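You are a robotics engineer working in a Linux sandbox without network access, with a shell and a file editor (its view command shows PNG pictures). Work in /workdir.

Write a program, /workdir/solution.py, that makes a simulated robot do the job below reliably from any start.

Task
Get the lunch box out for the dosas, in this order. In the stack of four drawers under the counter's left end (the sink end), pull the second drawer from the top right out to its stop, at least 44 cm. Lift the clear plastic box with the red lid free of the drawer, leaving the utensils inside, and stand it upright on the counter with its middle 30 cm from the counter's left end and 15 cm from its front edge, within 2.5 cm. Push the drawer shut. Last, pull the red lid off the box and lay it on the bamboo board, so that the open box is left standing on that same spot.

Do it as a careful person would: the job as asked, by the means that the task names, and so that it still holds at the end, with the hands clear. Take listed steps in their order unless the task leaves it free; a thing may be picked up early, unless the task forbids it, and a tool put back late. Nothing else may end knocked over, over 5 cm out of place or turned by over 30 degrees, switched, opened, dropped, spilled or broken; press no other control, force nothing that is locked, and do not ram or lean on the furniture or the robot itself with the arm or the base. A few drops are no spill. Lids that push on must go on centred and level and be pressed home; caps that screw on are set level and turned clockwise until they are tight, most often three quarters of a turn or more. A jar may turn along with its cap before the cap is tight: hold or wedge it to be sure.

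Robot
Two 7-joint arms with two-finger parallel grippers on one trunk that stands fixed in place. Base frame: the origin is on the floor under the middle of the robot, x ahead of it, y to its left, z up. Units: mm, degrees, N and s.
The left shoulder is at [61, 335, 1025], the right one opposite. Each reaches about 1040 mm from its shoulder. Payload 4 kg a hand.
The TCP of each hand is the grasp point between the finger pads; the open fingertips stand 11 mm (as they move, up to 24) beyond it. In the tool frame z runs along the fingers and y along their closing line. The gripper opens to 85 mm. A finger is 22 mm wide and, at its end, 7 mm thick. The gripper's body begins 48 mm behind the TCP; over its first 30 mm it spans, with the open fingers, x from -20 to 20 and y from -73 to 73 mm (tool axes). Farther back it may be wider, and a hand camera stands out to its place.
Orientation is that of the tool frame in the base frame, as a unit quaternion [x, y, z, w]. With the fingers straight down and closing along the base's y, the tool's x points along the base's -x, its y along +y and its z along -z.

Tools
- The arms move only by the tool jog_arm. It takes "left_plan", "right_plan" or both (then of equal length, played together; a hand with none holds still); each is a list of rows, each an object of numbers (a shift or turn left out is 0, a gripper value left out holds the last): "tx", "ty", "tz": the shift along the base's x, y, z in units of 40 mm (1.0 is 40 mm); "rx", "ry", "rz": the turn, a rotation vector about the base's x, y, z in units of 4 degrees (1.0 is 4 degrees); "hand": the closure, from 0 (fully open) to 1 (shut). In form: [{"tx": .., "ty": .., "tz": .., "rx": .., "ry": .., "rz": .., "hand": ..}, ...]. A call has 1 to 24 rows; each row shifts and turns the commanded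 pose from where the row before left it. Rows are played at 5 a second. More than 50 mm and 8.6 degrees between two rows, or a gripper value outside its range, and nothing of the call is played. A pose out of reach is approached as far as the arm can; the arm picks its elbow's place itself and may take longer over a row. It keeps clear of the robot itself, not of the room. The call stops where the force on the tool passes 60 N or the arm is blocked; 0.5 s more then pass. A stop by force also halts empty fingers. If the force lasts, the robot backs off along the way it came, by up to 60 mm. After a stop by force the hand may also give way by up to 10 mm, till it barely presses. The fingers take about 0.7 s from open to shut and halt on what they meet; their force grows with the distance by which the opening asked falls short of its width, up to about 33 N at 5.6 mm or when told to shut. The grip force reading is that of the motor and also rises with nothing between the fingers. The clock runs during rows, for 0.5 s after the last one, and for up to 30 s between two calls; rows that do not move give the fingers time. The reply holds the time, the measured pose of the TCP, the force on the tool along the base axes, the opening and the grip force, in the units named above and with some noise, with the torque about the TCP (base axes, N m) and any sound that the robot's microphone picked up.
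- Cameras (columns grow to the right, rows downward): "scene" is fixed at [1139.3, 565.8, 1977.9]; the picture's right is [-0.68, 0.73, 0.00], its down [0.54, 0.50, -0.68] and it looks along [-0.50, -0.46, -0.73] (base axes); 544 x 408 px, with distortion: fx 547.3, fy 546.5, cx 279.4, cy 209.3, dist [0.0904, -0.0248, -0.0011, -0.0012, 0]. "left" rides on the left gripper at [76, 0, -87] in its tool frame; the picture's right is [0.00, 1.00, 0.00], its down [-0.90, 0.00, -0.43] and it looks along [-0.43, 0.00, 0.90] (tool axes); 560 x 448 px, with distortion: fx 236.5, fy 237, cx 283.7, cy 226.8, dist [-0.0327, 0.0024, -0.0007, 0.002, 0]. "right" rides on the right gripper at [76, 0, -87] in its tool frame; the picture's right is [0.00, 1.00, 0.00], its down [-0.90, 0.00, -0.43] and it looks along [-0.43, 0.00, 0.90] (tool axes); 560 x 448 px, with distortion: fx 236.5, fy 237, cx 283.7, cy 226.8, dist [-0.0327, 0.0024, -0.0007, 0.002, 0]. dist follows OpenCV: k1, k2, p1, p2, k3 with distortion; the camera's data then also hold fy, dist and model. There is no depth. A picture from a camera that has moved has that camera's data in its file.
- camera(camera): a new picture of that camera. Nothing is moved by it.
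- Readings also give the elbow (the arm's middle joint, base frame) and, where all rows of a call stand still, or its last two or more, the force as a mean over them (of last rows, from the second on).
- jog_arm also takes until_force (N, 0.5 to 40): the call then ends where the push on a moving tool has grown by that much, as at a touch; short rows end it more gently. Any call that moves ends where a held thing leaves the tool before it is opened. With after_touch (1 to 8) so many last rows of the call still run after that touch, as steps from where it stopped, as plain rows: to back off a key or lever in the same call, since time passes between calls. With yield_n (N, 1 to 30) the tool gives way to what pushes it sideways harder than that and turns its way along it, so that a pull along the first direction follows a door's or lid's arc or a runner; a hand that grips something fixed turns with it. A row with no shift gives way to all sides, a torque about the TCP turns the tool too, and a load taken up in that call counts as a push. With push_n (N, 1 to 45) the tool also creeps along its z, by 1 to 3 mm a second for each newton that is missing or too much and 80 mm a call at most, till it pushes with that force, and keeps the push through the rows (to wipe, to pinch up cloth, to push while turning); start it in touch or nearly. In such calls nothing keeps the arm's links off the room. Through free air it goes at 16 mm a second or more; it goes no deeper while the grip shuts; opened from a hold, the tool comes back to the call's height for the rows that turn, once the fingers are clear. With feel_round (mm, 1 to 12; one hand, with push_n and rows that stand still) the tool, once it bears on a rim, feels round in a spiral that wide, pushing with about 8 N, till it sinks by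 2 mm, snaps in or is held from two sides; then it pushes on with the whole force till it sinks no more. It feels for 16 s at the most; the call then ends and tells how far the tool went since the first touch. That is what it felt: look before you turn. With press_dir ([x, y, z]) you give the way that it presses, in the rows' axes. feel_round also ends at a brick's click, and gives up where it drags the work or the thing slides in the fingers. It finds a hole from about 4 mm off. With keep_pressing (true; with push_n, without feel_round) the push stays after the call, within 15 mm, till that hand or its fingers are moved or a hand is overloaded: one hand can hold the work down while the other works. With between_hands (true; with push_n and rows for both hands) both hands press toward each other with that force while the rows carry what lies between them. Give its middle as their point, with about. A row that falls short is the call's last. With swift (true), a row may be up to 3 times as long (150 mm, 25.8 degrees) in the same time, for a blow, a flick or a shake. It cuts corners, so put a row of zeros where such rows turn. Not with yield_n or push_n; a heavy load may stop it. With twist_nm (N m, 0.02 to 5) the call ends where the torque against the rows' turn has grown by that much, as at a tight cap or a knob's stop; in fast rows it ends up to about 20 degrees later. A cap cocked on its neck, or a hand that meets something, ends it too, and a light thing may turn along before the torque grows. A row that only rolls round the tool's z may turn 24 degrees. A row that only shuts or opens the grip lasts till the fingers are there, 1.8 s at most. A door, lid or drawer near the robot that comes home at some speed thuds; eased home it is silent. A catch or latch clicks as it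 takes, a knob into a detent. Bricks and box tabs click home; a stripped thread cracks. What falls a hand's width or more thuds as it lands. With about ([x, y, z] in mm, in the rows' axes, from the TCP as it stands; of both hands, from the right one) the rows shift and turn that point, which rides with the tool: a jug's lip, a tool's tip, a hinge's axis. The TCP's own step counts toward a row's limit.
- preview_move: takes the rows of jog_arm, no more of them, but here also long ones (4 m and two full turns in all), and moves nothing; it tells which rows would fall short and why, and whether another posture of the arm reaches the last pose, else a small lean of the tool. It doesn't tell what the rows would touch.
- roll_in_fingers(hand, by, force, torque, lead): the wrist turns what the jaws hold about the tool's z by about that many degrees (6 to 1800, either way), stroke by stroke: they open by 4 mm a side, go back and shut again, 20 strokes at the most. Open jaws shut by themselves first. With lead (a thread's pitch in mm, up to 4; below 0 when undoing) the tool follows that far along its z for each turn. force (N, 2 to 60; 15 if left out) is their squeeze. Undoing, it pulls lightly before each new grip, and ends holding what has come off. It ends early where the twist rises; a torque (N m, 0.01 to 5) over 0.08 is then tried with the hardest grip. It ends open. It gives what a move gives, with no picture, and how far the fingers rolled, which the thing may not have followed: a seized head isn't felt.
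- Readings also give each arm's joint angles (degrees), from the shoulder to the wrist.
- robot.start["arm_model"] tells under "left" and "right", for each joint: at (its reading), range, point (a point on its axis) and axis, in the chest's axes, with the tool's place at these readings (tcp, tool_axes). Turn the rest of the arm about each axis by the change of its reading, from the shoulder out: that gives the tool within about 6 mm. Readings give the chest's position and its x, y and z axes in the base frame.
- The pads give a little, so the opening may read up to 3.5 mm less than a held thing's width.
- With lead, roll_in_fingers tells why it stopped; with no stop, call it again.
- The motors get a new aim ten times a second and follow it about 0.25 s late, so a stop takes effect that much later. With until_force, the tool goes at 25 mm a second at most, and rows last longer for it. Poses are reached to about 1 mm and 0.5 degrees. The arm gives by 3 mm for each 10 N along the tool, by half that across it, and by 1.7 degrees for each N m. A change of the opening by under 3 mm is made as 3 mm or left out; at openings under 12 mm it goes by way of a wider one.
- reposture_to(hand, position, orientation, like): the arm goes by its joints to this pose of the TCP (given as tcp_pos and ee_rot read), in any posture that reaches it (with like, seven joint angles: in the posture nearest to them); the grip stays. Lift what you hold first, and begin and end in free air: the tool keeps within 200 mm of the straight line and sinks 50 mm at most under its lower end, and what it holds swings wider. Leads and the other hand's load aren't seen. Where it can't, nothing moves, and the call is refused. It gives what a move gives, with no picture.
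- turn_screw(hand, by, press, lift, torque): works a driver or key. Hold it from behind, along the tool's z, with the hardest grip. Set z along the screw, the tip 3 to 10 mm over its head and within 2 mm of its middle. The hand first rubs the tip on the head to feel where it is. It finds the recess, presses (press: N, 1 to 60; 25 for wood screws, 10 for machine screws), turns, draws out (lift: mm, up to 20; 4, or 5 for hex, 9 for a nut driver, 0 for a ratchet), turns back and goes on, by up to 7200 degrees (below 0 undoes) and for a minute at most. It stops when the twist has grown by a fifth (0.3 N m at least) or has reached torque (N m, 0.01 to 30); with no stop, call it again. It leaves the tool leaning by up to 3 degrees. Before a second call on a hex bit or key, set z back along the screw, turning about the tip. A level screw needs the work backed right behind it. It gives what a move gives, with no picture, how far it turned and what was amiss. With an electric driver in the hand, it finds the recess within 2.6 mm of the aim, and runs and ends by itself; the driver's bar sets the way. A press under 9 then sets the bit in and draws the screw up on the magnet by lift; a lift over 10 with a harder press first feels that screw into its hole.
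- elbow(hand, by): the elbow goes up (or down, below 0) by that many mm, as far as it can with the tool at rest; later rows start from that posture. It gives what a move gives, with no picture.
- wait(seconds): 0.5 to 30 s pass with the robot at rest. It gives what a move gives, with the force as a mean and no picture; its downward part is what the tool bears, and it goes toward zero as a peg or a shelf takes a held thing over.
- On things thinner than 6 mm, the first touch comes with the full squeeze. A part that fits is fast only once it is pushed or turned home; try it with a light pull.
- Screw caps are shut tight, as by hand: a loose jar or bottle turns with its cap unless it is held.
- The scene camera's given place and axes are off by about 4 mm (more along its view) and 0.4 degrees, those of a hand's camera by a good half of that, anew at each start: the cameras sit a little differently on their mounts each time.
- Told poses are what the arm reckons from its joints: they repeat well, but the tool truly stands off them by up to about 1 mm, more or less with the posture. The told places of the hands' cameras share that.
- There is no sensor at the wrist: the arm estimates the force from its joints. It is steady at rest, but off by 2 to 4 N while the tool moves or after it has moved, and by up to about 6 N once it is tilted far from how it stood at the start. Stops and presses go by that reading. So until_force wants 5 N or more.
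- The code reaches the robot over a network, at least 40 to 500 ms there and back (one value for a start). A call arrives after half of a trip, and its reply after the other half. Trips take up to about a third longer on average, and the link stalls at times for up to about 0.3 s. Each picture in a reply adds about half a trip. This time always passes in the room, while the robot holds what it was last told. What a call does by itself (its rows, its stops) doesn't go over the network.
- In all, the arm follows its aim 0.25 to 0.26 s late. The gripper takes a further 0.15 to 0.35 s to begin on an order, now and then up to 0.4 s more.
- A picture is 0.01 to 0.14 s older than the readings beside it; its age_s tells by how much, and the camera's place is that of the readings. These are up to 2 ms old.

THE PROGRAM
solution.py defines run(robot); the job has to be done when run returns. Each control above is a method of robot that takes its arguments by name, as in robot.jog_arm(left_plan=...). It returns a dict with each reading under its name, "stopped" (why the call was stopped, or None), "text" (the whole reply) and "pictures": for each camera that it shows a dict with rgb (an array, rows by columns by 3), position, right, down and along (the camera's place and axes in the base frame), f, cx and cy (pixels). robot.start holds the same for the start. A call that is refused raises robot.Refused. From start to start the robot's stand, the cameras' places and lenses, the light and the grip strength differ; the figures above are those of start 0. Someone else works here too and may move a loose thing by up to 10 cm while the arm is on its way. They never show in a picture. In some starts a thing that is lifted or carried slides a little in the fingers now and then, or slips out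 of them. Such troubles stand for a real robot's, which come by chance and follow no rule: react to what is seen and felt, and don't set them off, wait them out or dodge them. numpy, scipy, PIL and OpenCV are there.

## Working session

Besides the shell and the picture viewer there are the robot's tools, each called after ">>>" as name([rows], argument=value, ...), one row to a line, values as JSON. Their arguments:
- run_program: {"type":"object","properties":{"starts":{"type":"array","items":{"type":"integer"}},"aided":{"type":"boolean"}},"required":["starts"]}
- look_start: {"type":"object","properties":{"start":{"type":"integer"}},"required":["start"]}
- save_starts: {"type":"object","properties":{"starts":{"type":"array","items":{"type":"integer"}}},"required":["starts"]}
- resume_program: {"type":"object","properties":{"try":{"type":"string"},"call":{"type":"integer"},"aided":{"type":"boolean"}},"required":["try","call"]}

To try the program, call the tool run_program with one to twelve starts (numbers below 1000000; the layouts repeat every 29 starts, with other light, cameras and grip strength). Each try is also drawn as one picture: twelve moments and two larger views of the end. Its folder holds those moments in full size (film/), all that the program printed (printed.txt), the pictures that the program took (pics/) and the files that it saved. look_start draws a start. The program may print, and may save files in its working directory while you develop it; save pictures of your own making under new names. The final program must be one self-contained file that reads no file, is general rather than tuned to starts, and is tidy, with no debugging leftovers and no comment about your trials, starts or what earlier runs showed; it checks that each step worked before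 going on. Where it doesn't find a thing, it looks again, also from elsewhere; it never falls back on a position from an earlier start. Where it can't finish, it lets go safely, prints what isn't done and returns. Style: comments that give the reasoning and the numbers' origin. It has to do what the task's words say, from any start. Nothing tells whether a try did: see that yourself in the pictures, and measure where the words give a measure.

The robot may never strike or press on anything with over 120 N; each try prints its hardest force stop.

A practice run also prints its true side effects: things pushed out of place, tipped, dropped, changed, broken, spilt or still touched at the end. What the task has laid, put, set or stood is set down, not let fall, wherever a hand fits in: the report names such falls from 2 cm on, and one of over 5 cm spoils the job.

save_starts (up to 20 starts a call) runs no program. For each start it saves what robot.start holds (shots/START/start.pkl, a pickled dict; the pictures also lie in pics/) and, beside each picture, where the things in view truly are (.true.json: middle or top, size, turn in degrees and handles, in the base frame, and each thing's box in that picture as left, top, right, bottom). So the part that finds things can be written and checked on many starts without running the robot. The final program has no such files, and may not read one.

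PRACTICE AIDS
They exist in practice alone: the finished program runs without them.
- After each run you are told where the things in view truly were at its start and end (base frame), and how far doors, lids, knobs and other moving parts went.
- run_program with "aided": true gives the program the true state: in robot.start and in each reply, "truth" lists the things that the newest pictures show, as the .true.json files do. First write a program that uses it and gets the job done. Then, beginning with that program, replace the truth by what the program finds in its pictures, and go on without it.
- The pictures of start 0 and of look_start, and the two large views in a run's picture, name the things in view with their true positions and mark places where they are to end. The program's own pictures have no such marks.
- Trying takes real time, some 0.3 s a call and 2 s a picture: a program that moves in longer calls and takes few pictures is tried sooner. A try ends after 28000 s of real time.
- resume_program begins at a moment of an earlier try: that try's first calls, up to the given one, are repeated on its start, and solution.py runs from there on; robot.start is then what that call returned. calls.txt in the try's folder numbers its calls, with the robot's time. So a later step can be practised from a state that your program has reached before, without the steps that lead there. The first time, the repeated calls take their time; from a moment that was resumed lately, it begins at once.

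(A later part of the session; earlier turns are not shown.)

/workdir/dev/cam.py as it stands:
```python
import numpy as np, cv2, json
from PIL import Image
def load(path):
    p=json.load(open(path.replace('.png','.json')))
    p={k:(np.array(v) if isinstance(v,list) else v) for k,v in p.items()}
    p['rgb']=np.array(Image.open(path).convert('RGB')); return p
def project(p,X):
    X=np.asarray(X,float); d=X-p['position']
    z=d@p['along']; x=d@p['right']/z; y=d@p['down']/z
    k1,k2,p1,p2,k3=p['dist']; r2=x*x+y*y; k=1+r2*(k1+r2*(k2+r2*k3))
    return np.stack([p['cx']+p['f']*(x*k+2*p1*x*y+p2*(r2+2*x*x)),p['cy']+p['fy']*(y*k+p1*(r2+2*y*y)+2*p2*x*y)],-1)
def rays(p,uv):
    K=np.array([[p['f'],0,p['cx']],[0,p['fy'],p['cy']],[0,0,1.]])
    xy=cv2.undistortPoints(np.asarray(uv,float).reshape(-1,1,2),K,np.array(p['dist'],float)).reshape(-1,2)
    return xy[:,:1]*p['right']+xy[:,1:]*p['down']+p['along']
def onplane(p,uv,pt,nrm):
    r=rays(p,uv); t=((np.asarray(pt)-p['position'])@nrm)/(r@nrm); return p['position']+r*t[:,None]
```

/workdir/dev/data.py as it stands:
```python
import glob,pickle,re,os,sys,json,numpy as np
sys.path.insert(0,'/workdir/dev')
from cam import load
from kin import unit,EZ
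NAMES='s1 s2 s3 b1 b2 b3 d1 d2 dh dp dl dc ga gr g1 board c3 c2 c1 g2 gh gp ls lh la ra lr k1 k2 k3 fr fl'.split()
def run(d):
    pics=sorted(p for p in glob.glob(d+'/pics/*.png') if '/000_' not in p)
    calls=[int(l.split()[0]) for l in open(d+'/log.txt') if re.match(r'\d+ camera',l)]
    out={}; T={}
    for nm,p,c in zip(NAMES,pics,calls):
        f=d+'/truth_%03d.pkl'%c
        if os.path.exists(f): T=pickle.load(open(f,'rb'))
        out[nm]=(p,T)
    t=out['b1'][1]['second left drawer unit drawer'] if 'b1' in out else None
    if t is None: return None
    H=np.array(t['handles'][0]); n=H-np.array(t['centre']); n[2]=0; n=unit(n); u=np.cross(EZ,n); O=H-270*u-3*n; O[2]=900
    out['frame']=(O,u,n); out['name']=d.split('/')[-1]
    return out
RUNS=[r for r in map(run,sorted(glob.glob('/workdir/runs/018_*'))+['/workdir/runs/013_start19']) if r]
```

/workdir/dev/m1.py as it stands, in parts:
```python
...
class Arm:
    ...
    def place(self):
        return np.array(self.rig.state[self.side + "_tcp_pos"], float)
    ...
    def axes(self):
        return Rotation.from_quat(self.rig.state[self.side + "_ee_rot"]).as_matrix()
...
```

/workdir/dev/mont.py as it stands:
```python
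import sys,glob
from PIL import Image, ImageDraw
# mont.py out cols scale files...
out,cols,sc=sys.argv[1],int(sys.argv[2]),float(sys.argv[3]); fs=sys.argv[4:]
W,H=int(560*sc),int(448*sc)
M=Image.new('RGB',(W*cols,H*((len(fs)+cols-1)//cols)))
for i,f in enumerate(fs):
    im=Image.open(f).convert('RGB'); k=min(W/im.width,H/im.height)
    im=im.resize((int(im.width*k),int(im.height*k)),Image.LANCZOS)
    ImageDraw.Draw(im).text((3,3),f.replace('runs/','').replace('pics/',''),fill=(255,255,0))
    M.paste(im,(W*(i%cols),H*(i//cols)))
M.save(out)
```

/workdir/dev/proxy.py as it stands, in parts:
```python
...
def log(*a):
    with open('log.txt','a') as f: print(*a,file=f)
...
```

View /tmp/a.png

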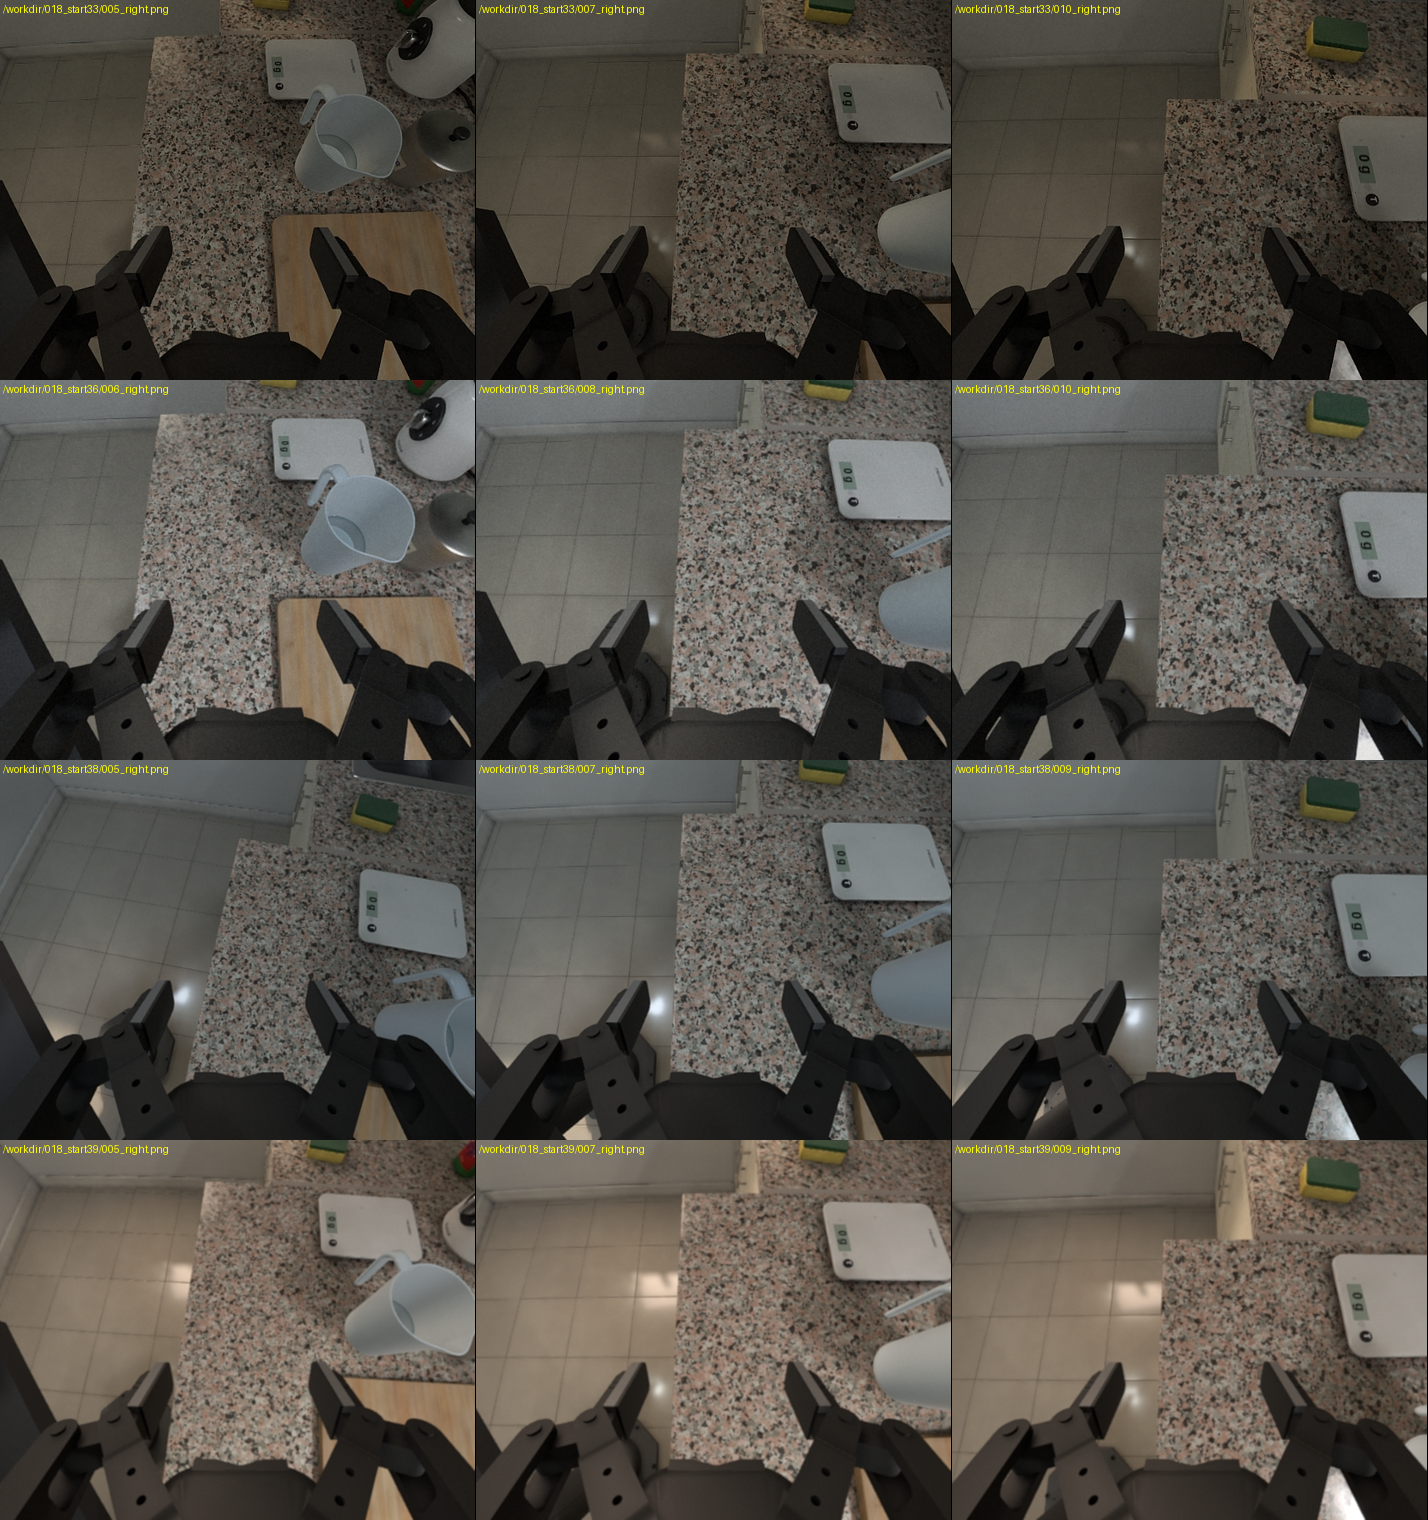

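View /workdir/start0/pics/000_scene.png

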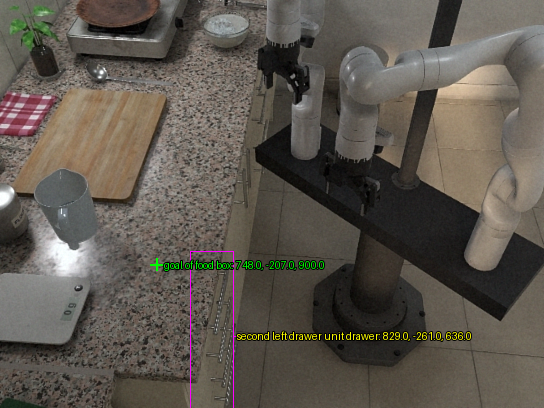

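```bash
cd /workdir; python3 dev/mont.py /tmp/a.png 5 0.55 $(for i in 0 1 2 3 4 5 6 7 8 9 10 11 12 13 14 15 16 17 18 19; do echo shots/$i/pics/000_scene.png; done); ls shots/1/pics
```

```text
000_left.json
000_left.png
000_left.true.json
000_right.json
000_right.png
000_right.true.json
000_scene.json
000_scene.png
000_scene.true.json
```

View /tmp/a.png

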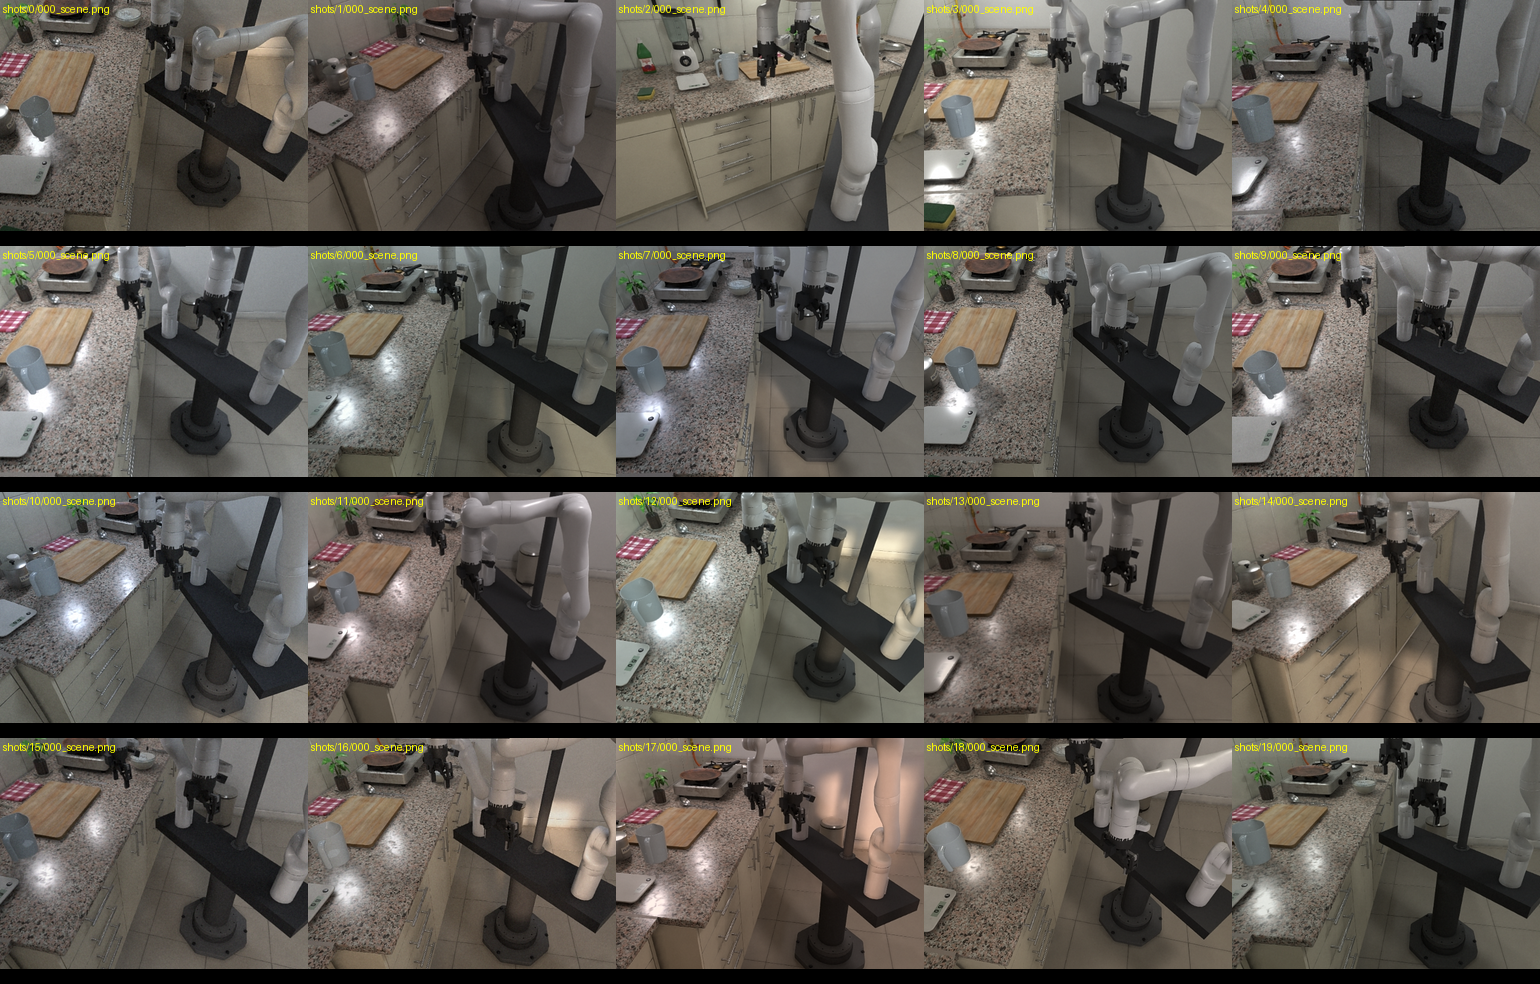

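```bash
cd /workdir; cat > dev/v0.py <<'EOF'
import cv2
import numpy as np
from scipy import ndimage
from scipy.optimize import least_squares
from scipy.spatial.transform import Rotation

UP = np.array([0.0, 0.0, 1.0])

def unit(v):
    return np.asarray(v, float) / np.linalg.norm(v)

def level(v):
    return unit([v[0], v[1], 0.0])

def turned(v, degrees):
    return Rotation.from_euler("z", degrees, degrees=True).apply(v)

def grid(origin, a, a_steps, b, b_steps):
    """Points of a plane: rows run along a, columns along b."""
    return origin + np.multiply.outer(a_steps, a)[:, None] + np.multiply.outer(b_steps, b)[None]

class View:
    def __init__(self, picture, free_rows=None):
        self.rgb = np.asarray(picture["rgb"], np.float32)
        self.place = np.array(picture["position"], float)
        self.axes = np.column_stack([picture["right"], picture["down"], picture["along"]])
        self.lens = np.array([[picture["f"], 0, picture["cx"]], [0, picture.get("fy", picture["f"]), picture["cy"]], [0, 0, 1.0]])
        self.dist = np.array(picture.get("dist", [0.0] * 5), float)
        self.free_rows = free_rows or len(self.rgb)
        self.shade = np.log(self.rgb.mean(axis=2) + 6)

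    def pixels(self, points):
        local = (points - self.place) @ self.axes
        depth = np.maximum(local[..., 2], 1e-3)
        x, y = np.clip(local[..., 0] / depth, -2, 2), np.clip(local[..., 1] / depth, -2, 2)
        k1, k2, p1, p2, k3 = self.dist
        r2 = x * x + y * y
        gain = 1 + r2 * (k1 + r2 * (k2 + r2 * k3))
        bent = np.stack([x * gain + 2 * p1 * x * y + p2 * (r2 + 2 * x * x), y * gain + p1 * (r2 + 2 * y * y) + 2 * p2 * x * y], -1)
        return bent * self.lens[[0, 1], [0, 1]] + self.lens[:2, 2]

    def rays(self, pixels):
        flat = cv2.undistortPoints(np.asarray(pixels, float).reshape(-1, 1, 2), self.lens, self.dist)[:, 0]
        return np.column_stack([flat, np.ones(len(flat))]) @ self.axes.T

    def at_height(self, pixels, height):
        rays = self.rays(pixels)
        return self.place + rays * ((height - self.place[2]) / np.minimum(rays[:, 2], -0.05))[:, None]

    def sample(self, image, points):
        where = self.pixels(points).astype(np.float32)
        seen = (where.min(axis=-1) > 1) & (where[..., 0] < image.shape[1] - 2) & (where[..., 1] < self.free_rows - 2)
        return cv2.remap(image, where, None, cv2.INTER_LINEAR, borderMode=cv2.BORDER_REPLICATE), seen
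EOF
cat > dev/t1.py <<'EOF'
import sys; sys.path.insert(0,'/workdir/dev')
from data import RUNS; from cam import load
from v0 import *
from PIL import Image
X=np.array([1.,0,0]);Y=np.array([0,1.,0])
ims=[]
for r in RUNS:
    v=View(load(r['s1'][0]),255)
    detail=np.abs(cv2.GaussianBlur(v.shade,(0,0),0.8)-cv2.GaussianBlur(v.shade,(0,0),2.5))
    g=ndimage.median_filter(detail,13)
    print(r['name'],np.percentile(g[:255],[20,40,60,80,90]).round(4))
    ims.append(np.clip(g[:270]/np.percentile(g[:255],90)*200,0,255))
M=np.vstack([np.hstack(ims[i:i+3]) for i in range(0,12,3)])
Image.fromarray(M.astype(np.uint8)).save('/tmp/a.png')
EOF
python3 dev/t1.py
```

```text
018_start33 [0.0062 0.0127 0.055  0.0818 0.0999]
018_start36 [0.0061 0.0116 0.0424 0.0619 0.0747]
018_start38 [0.0028 0.0067 0.0251 0.0551 0.0683]
018_start39 [0.0023 0.0065 0.0284 0.0452 0.0552]
018_start42 [0.0034 0.009  0.0465 0.0728 0.0888]
018_start44 [0.0042 0.0087 0.0323 0.0574 0.071 ]
018_start46 [0.007  0.0123 0.0472 0.0751 0.0913]
018_start49 [0.0035 0.0062 0.0158 0.0406 0.0516]
018_start51 [0.0075 0.0109 0.0346 0.0608 0.0747]
018_start54 [0.005  0.0106 0.0391 0.0579 0.0705]
018_start55 [0.003  0.0094 0.0404 0.0592 0.0726]
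013_start19 [0.0026 0.0074 0.0327 0.0601 0.0741]
```

View /tmp/a.png

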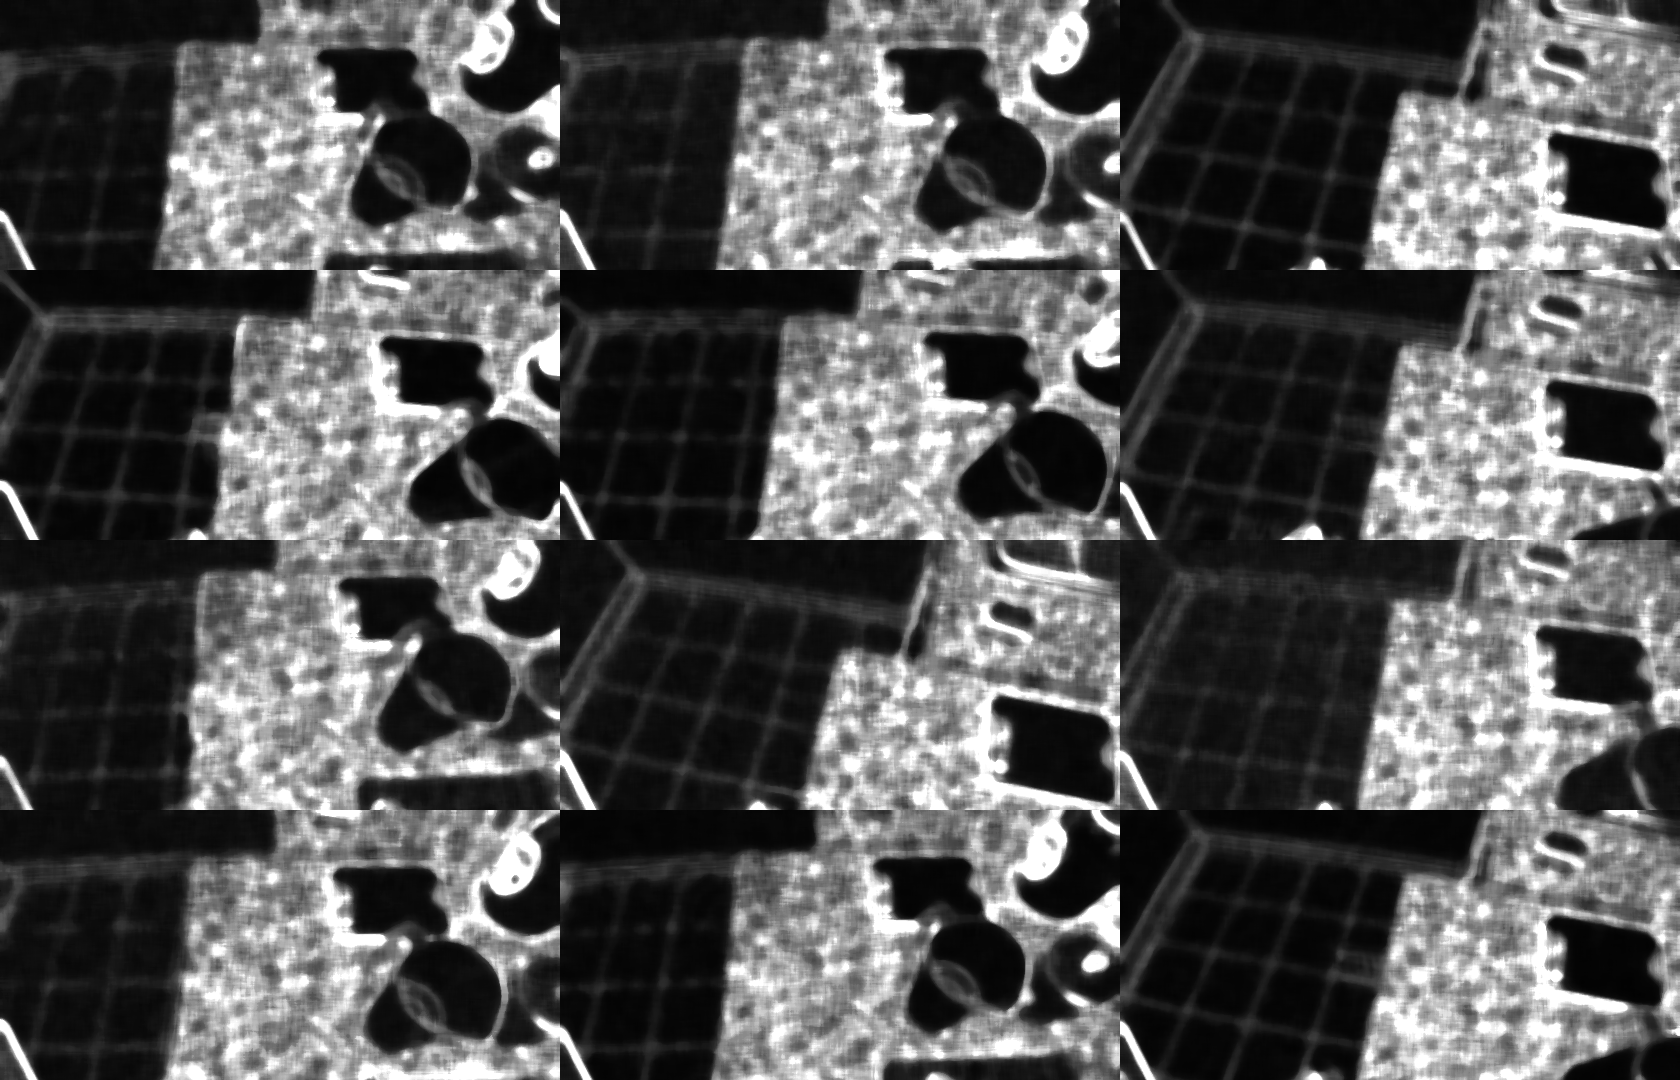

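```bash
cd /workdir; cat > dev/v1.py <<'EOF'

class Counter:
    """The counter's frame: its front left corner on the top, along (away from the sink) and out (to the room)."""

    def __init__(self, corner, out):
        self.corner, self.out, self.along = corner, out, np.cross(UP, out)

    def point(self, along, out, up):
        return self.corner + along * self.along + out * self.out + up * UP

    def offsets(self, points):
        return (points - self.corner) @ np.column_stack([self.along, self.out, UP])


def blurred(image, sigma):
    return cv2.GaussianBlur(image, (0, 0), sigma)


def largest_patch(mask, width):
    disc = cv2.getStructuringElement(cv2.MORPH_ELLIPSE, (width, width))
    labels, count = ndimage.label(cv2.morphologyEx(mask.astype(np.uint8), cv2.MORPH_OPEN, disc))
    return labels == 1 + np.argmax(np.bincount(labels.ravel(), minlength=2)[1:])


def outline(mask, margin):
    contours = cv2.findContours(mask.astype(np.uint8), cv2.RETR_EXTERNAL, cv2.CHAIN_APPROX_NONE)[0]
    pixels = np.vstack([np.zeros((0, 2))] + [contour[:, 0] for contour in contours])
    return pixels[(pixels.min(axis=1) >= margin) & np.all(pixels < np.array(mask.shape[::-1]) - margin, axis=1)]


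def rough_counter(view, height):
    speckle = np.abs(blurred(view.shade, 0.8) - blurred(view.shade, 2.5))[:view.free_rows]
    speckle = ndimage.median_filter(speckle, 13)
    pixels = outline(largest_patch(speckle > 0.45 * np.percentile(speckle, 90), 21), 4)
    if len(pixels) < 150:
        return None
    points = view.at_height(pixels, height)
    best, most = None, 60
    for out in (turned([1.0, 0, 0], degrees) for degrees in range(90, 270)):
        depths = points @ out
        front = np.percentile(depths, 98)
        count = np.sum(depths > front - 8)
        if front < -200 and count > most:
            best, most = Counter(front * out + height * UP, out), count
    if best is None:
        return None
    along, out, _ = best.offsets(points).T
    strip = (out < -25) & (out > -125)
    if strip.sum() < 20:
        return None
    end = np.percentile(along[strip], 15)
    on_end = strip & (np.abs(along - end) < 12)
    if np.ptp(out[on_end]) < 70 or np.sum((out > -15) & (along > end) & (along < end + 100)) < 20:
        return None
    return Counter(best.point(np.median(along[on_end]), 0, 0), best.out)


def counter_height(views, counter):
    rises = np.arange(-60.0, 60.0, 1.0)
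    likeness = []
    for rise in rises:
        points = grid(counter.point(0, 0, rise), counter.along, np.arange(20, 200, 2.0), counter.out, np.arange(-180, -20, 2.0))
        (first, seen), (second, also_seen) = (view.sample(view.shade, points) for view in views)
        first, second = ((image - blurred(image, 4))[seen & also_seen] for image in (first, second))
        likeness.append(np.corrcoef(first, second)[0, 1] if len(first) > 500 else 0)
    return (counter.corner[2] + rises[np.argmax(likeness)], max(likeness)) if max(likeness) > 0.5 else None


def granite_edge(view, middle, along, outward):
    offsets = np.arange(-25, 25.1, 0.5)
    strip, seen = view.sample(view.shade, grid(middle, along, np.arange(-25, 25.1), outward, offsets))
    speckle = np.abs(strip - ndimage.gaussian_filter1d(strip, 5, axis=0)).mean(axis=0)
    inside, outside = np.median(speckle[:25]), np.median(speckle[-25:])
    if not seen.all() or inside < 2 * outside:
        return None
    return middle + outward * offsets[np.argmax(np.cumsum(speckle - (inside + outside) / 2))]


def exact_counter(views, rough):
    def edge_points(middles, along, outward):
        found = (granite_edge(view, middle, along, outward) for view in views for middle in middles)
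        return rough.offsets(np.array([point for point in found if point is not None]).reshape(-1, 3))
    front = edge_points([rough.point(a, 0, 0) for a in range(35, 300, 15)], rough.along, rough.out)
    end = edge_points([rough.point(0, -b, 0) for b in range(35, 130, 15)], rough.out, -rough.along)
    if len(front) < 8 or len(end) < 4:
        return None
    slope, offset = least_squares(lambda line: np.polyval(line, front[:, 0]) - front[:, 1], [0, 0], loss="cauchy").x
    along = np.median(end[:, 0] + slope * end[:, 1])
    return Counter(rough.point(along, offset + slope * along, 0), unit(rough.out - slope * rough.along))
EOF
cat > dev/t1.py <<'EOF'
import sys,time; sys.path.insert(0,'/workdir/dev')
from data import RUNS; from cam import load
exec(open('dev/v0.py').read()+open('dev/v1.py').read())
def err(c,r):
    O,u,n=r['frame']
    if c is None: return None
    e=c.corner-O; g=c.point(300,-150,0)-(O+300*u-150*n)
    return [round(float(x),1) for x in (e@u,e@n,e[2],np.degrees(np.cross(n,c.out)[2]),np.linalg.norm(g[:2]))]
for r in RUNS:
    t=time.time()
    vs=[View(load(r[k][0]),255) for k in('s1','s2','s3')]
    c=rough_counter(vs[0],900)
    h=counter_height(vs[1:],c)
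    c2=rough_counter(vs[1],h[0])
    c3=exact_counter(vs[1:],c2)
    print(r['name'],err(c,r),np.round(h,2),err(c2,r),err(c3,r),round(time.time()-t,1))
EOF
python3 dev/t1.py
```

```text
Traceback (most recent call last):
  File "/workdir/dev/t1.py", line 13, in <module>
    h=counter_height(vs[1:],c)
  File "<string>", line 115, in counter_height
AttributeError: 'NoneType' object has no attribute 'point'
```

```bash
cd /workdir; cat > /tmp/d.py <<'EOF'
import sys,time; sys.path.insert(0,'/workdir/dev')
from data import RUNS; from cam import load
exec(open('dev/v0.py').read()+open('dev/v1.py').read())
r=RUNS[0]; view=View(load(r['s1'][0]),255)
speckle = np.abs(blurred(view.shade, 0.8) - blurred(view.shade, 2.5))[:view.free_rows]
speckle = ndimage.median_filter(speckle, 13)
m=largest_patch(speckle > 0.45 * np.percentile(speckle, 90), 21)
pixels = outline(m, 4)
print(len(pixels), m.sum())
O,u,n=r['frame']; C=Counter(O,n)
print(C.offsets(view.at_height(pixels,900))[::25].round(0))
EOF
python3 /tmp/d.py
```

```text
1439 56906
[[ -94. -221.    0.]
 [ -41. -179.    0.]
 [  30. -166.    0.]
 [  28. -113.    0.]
 [  76.  -83.    0.]
 [ 142.  -94.    0.]
 [ 194.  -73.    0.]
 [ 199.  -37.    0.]
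 [ 230.  -12.    0.]
 [ 283.  -10.    0.]
 [ 334.  -13.    0.]
 [ 380.  -26.    0.]
 [ 395.  -46.    0.]
 [ 406.  -11.    0.]
 [ 450.   -8.    0.]
 [ 451. -249.    0.]
 [ 479. -581.    0.]
 [ 400. -688.    0.]
 [ 410. -641.    0.]
 [ 423. -596.    0.]
 [ 454. -551.    0.]
 [ 425. -530.    0.]
 [ 407. -490.    0.]
 [ 417. -444.    0.]
 [ 438. -397.    0.]
 [ 464. -386.    0.]
 [ 441. -362.    0.]
 [ 406. -329.    0.]
 [ 360. -339.    0.]
 [ 323. -356.    0.]
 [ 274. -377.    0.]
 [ 233. -373.    0.]
 [ 207. -337.    0.]
 [ 154. -318.    0.]
 [  98. -311.    0.]
 [  37. -294.    0.]
 [  26. -302.    0.]
 [   6. -344.    0.]
 [ -18. -398.    0.]
 [  10. -439.    0.]
 [ -23. -482.    0.]
 [  36. -498.    0.]
 [ 105. -502.    0.]
 [ 167. -511.    0.]
 [ 222. -522.    0.]
 [ 258. -560.    0.]
 [ 291. -595.    0.]
 [ 248. -652.    0.]
 [ 208. -634.    0.]
 [ 167. -593.    0.]
 [ 103. -602.    0.]
 [ 110. -655.    0.]
 [  51. -719.    0.]
 [ -25. -755.    0.]
 [ -92. -724.    0.]
 [ -91. -672.    0.]
 [ -75. -348.    0.]
 [ -73. -291.    0.]]
```

```bash
cd /workdir; sed -i 's/speckle > 0.45 \* np.percentile(speckle, 90), 21)/speckle > 0.3 * np.percentile(speckle, 90), 17)/' dev/v1.py; python3 dev/t1.py
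```

```text
Traceback (most recent call last):
  File "/workdir/dev/t1.py", line 15, in <module>
    c3=exact_counter(vs[1:],c2)
  File "<string>", line 136, in exact_counter
AttributeError: 'NoneType' object has no attribute 'point'
```

```bash
cd /workdir; cat > /tmp/d.py <<'EOF'
import sys,time; sys.path.insert(0,'/workdir/dev')
from data import RUNS; from cam import load
exec(open('dev/v0.py').read()+open('dev/v1.py').read())
from PIL import Image
ims=[]
for r in RUNS[:6]:
  for k in ('s1','s2','s3'):
    view=View(load(r[k][0]),255)
    speckle = np.abs(blurred(view.shade, 0.8) - blurred(view.shade, 2.5))[:view.free_rows]
    speckle = ndimage.median_filter(speckle, 13)
    m=largest_patch(speckle > 0.3 * np.percentile(speckle, 90), 17)
    im=np.clip(speckle/np.percentile(speckle,90)*200,0,255)[...,None].repeat(3,2)
    p=outline(m,4).astype(int); im[p[:,1],p[:,0]]=(255,0,0); ims.append(im)
M=np.vstack([np.hstack(ims[i:i+3]) for i in range(0,18,3)])
Image.fromarray(M.astype(np.uint8)).save('/tmp/a.png')
EOF
python3 /tmp/d.py
```

```text
(no output)
```

View /tmp/a.png

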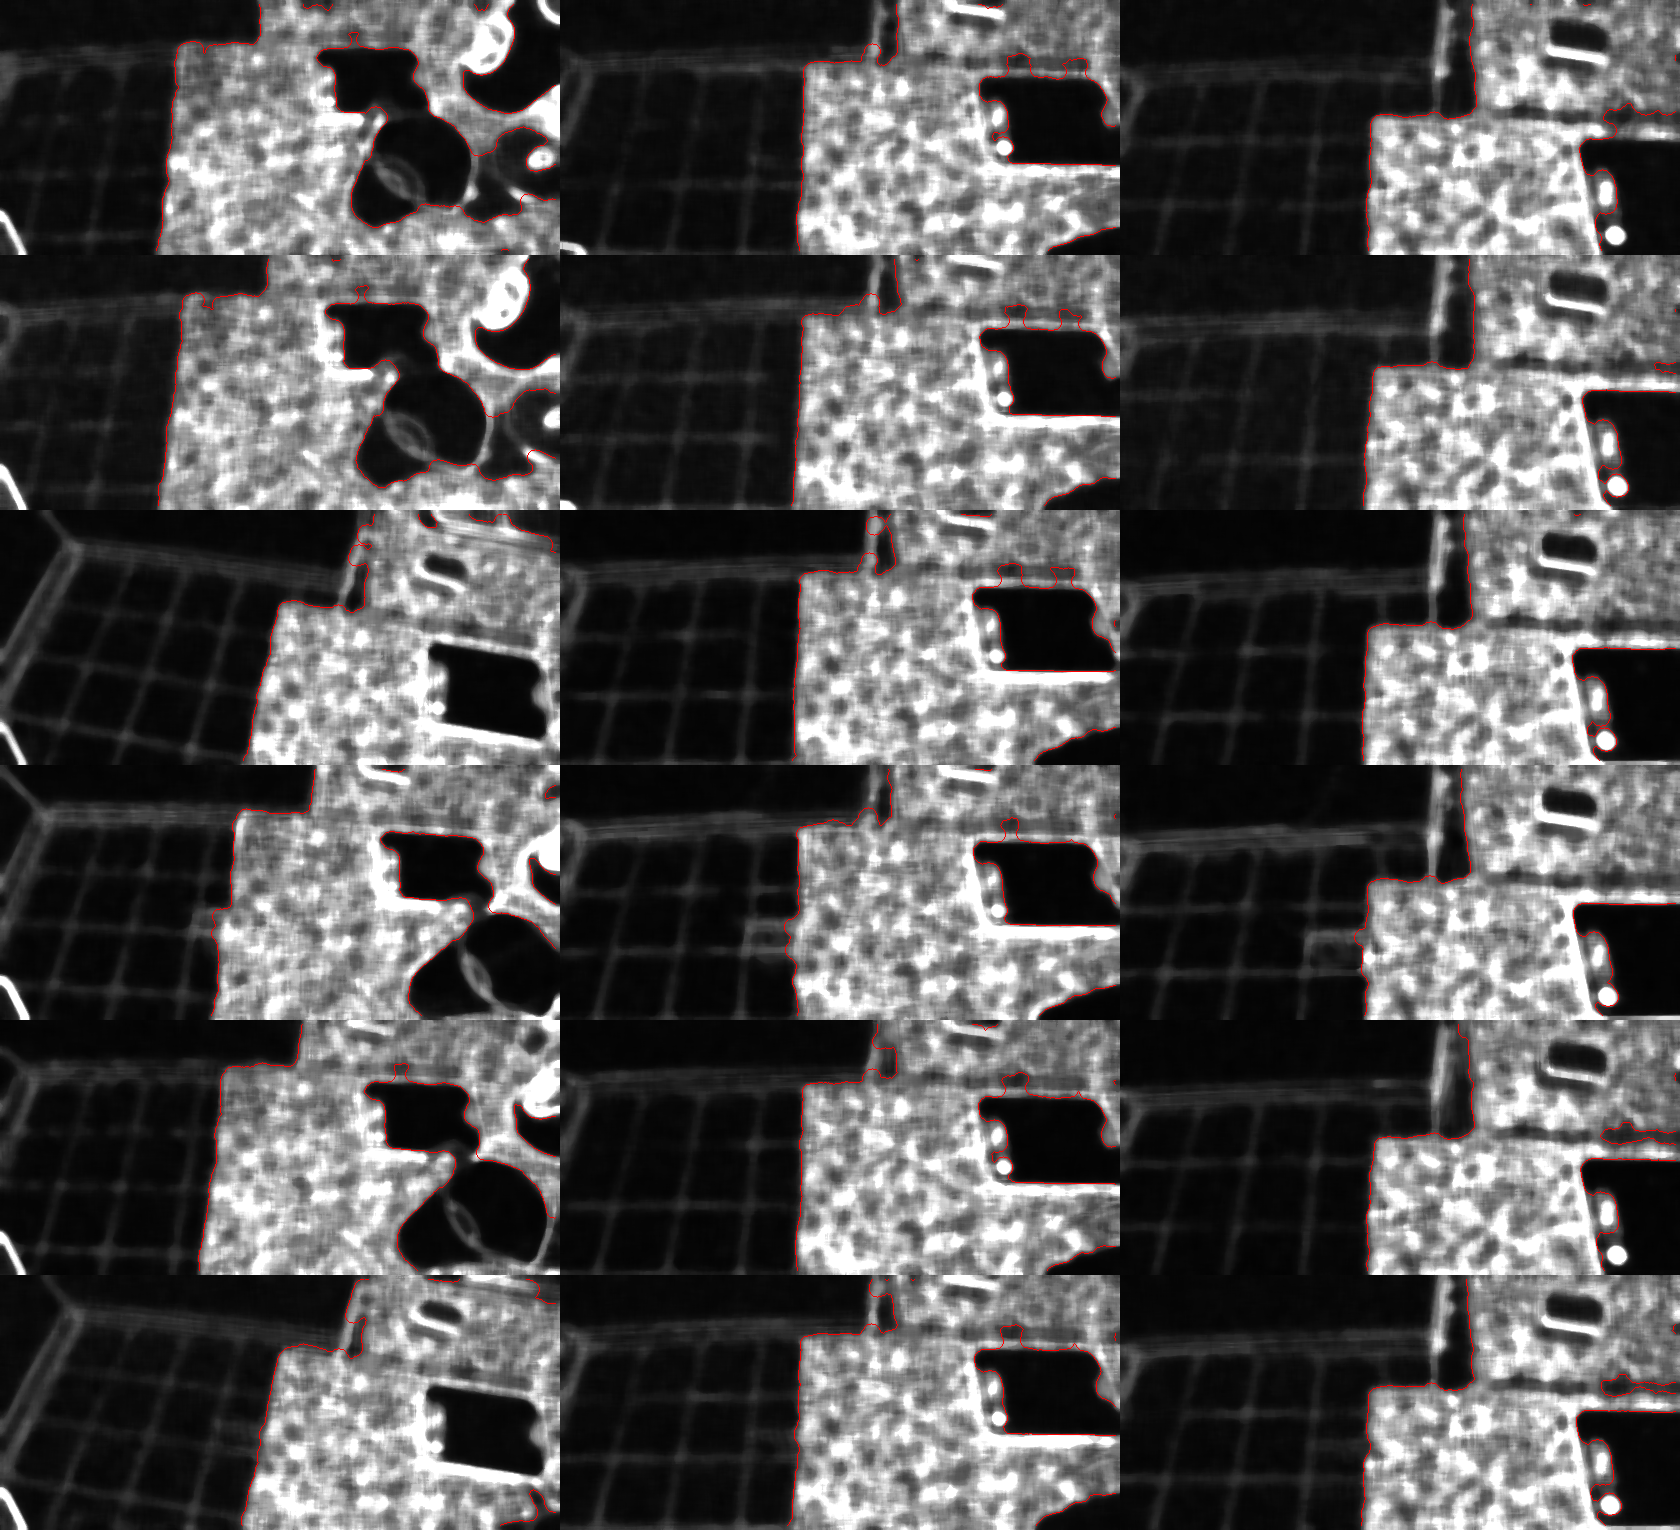

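```bash
cd /workdir; python3 - <<'EOF'
s=open('dev/v1.py').read()
a=s.index('    best, most = None, 60'); b=s.index('def counter_height')
s=s[:a]+'''    lines = [(*outer_line(points @ out), out) for out in (turned([1.0, 0, 0], degrees) for degrees in range(90, 270))]
    votes, front, out = max((line for line in lines if line[1] < -200), key=lambda line: line[0], default=(0, 0, 0))
    if votes < 60:
        return None
    along, depth = points @ np.cross(UP, out), front - points @ out
    strip = (depth > 20) & (depth < 130)
    if strip.sum() < 20:
        return None
    end = -outer_line(-along[strip])[1]
    on_end = strip & (np.abs(along - end) < 10)
    if np.ptp(depth[on_end]) < 70 or np.sum((np.abs(depth) < 10) & (np.abs(along - end - 60) < 50)) < 20:
        return None
    return Counter(front * out + end * np.cross(UP, out) + height * UP, out)


'''+s[b:]
s=s.replace('def rough_counter','''def outer_line(depths):
    near = depths[depths > depths.max() - 50]
    votes = np.sum(np.abs(near[:, None] - near) < 4, axis=1)
    return votes.max(), near[votes.argmax()]


def rough_counter''')
open('dev/v1.py','w').write(s)
EOF
python3 dev/t1.py
```

```text
018_start33 [25.2, -1.3, 0.0, 1.1, 23.4] [8.97e+02 7.00e-01] [10.1, -1.9, -3.0, 0.1, 10.2] [12.8, -7.5, -3.0, -1.0, 15.5] 1.1Traceback (most recent call last):
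  File "/workdir/dev/t1.py", line 15, in <module>
    c3=exact_counter(vs[1:],c2)
  File "<string>", line 137, in exact_counter
AttributeError: 'NoneType' object has no attribute 'point'
```

```bash
cd /workdir; cat > /tmp/d.py <<'EOF'
import sys,time; sys.path.insert(0,'/workdir/dev')
from data import RUNS; from cam import load
exec(open('dev/v0.py').read()+open('dev/v1.py').read())
from PIL import Image
ims=[]
for r in RUNS[:4]:
  O,u,n=r['frame']; C=Counter(O,n)
  for k in ('s1','s2','s3'):
    view=View(load(r[k][0]),255)
    im,seen=view.sample(view.rgb,grid(O,u,np.arange(-50,300,1.),-n,np.arange(-60,300,1.)))
    im=im/np.percentile(im,95)*220; im[~seen]*=.5
    im[50,::4]=(255,0,0); im[::4,60]=(255,0,0)
    ims.append(np.clip(im,0,255))
M=np.vstack([np.hstack(ims[i:i+3]) for i in range(0,12,3)])
Image.fromarray(M.astype(np.uint8)).save('/tmp/a.png')
EOF
python3 /tmp/d.py
```

```text
(no output)
```

View /tmp/a.png

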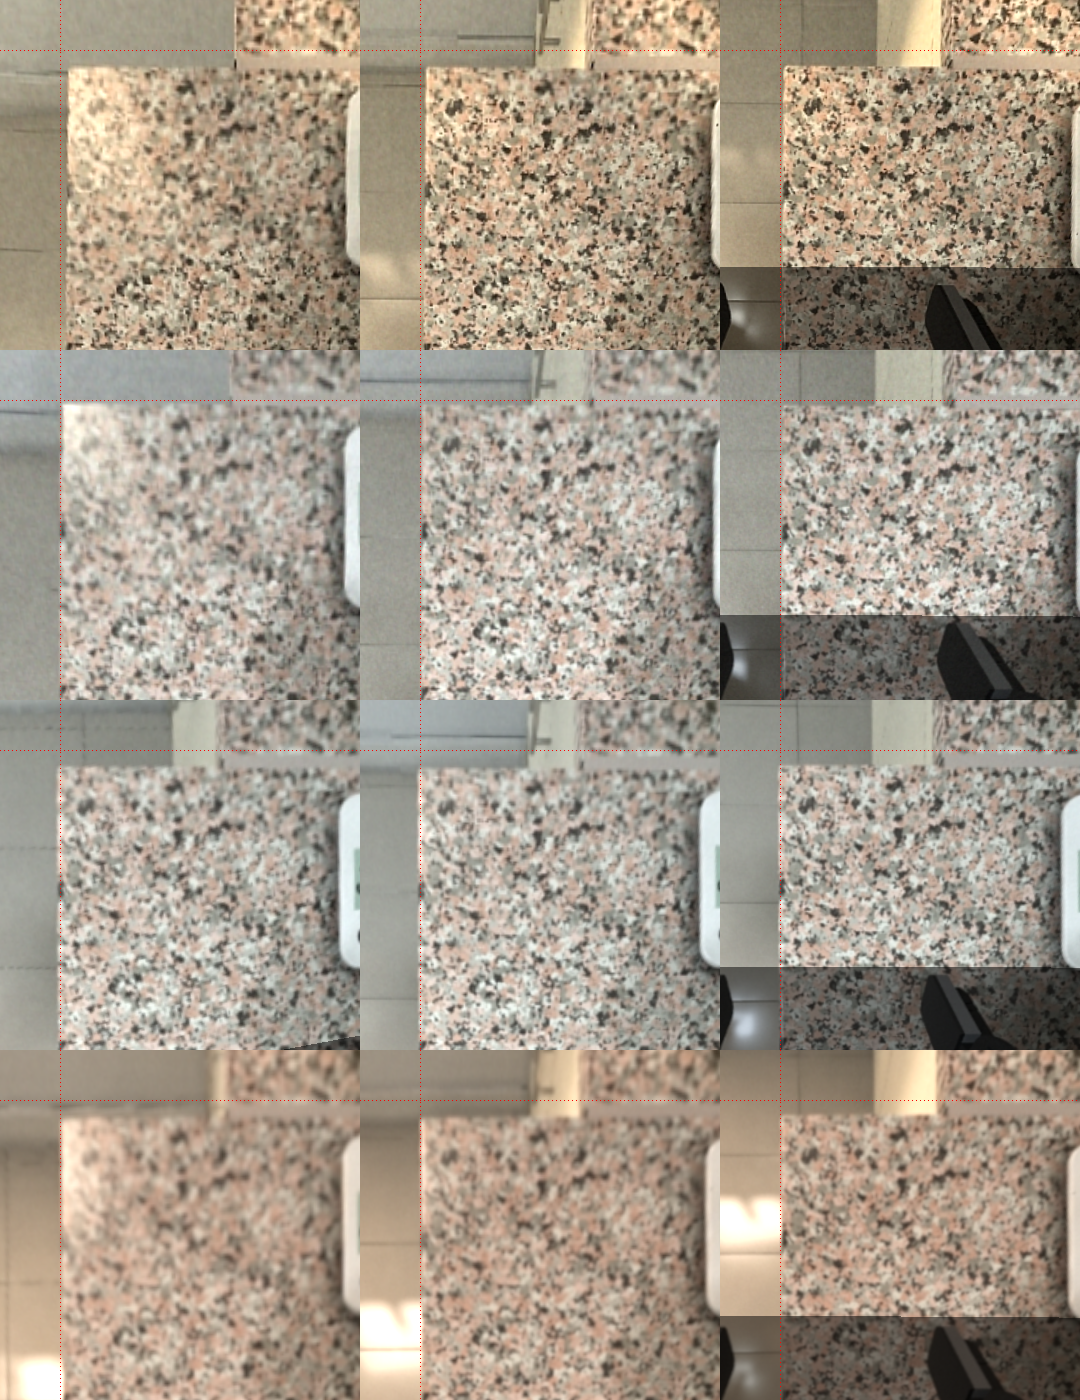

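```bash
cd /workdir; cat shots/0/pics/000_scene.true.json; echo; cat start0/pics/000_scene.json | head -c 1500; echo; ls runs/018_start33 pics; cat > /tmp/d.py <<'EOF'
import sys,time; sys.path.insert(0,'/workdir/dev')
from data import RUNS; from cam import load
exec(open('dev/v0.py').read()+open('dev/v1.py').read())
from PIL import Image
ims=[]
for r in RUNS[:6]:
  O,u,n=r['frame']; C=Counter(O,n)
  for k in ('b1',):
    view=View(load(r[k][0]),448)
    im,seen=view.sample(view.rgb,grid(O,-UP,np.arange(-50,450,1.),u,np.arange(-60,500,1.)))
    im=im/np.percentile(im,95)*220; im[~seen]*=.5
    im[50,::4]=(255,0,0); im[::4,60]=(255,0,0); im[::4,330]=(255,0,0)
    ims.append(np.clip(im,0,255))
M=np.vstack([np.hstack(ims[i:i+3]) for i in range(0,6,3)])
Image.fromarray(M.astype(np.uint8)).save('/tmp/a.png')
EOF
python3 /tmp/d.py
```

```text
{"time_s": 0.0, "things": [{"name": "second left drawer unit drawer", "centre": [829.0, -261.0, 636.0], "handles": [[677.0, -68.0, 653.0]], "moves": "slides", "axis": [-0.62, 0.79, 0.0], "now": 0.0, "shut_open": [0.0, 475.0], "box": [190, 251, 233, 419]}, {"name": "counter front strip", "top": [178.0, -631.0, 900.0], "size": [1920.0, 230.0], "yaw": -142.0}]}
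{"position": [1139.3, 565.8, 1977.9], "right": [-0.6795, 0.7337, 0.0], "down": [0.5391, 0.4993, -0.6783], "along": [-0.4976, -0.4609, -0.7348], "f": 547.3, "cx": 279.4, "cy": 209.3, "fy": 546.5, "dist": [0.0904, -0.0248, -0.0011, -0.0012, 0], "model": "radial", "age_s": 0.085}
pics:

runs/018_start33:
calls.txt
film
film.png
log.txt
pics
printed.txt
solution.py
truth_004.pkl
truth_006.pkl
truth_008.pkl
truth_012.pkl
truth_014.pkl
truth_017.pkl
truth_027.pkl
truth_029.pkl
truth_031.pkl
truth_036.pkl
truth_038.pkl
truth_041.pkl
truth_043.pkl
truth_047.pkl
truth_049.pkl
truth_051.pkl
truth_056.pkl
truth_058.pkl
truth_060.pkl
truth_065.pkl
truth_067.pkl
truth_072.pkl
truth_074.pkl
truth_079.pkl
truth_083.pkl
truth_084.pkl
truth_089.pkl
truth_091.pkl
truth_093.pkl
truth_095.pkl
truth_100.pkl
truth_102.pkl
```

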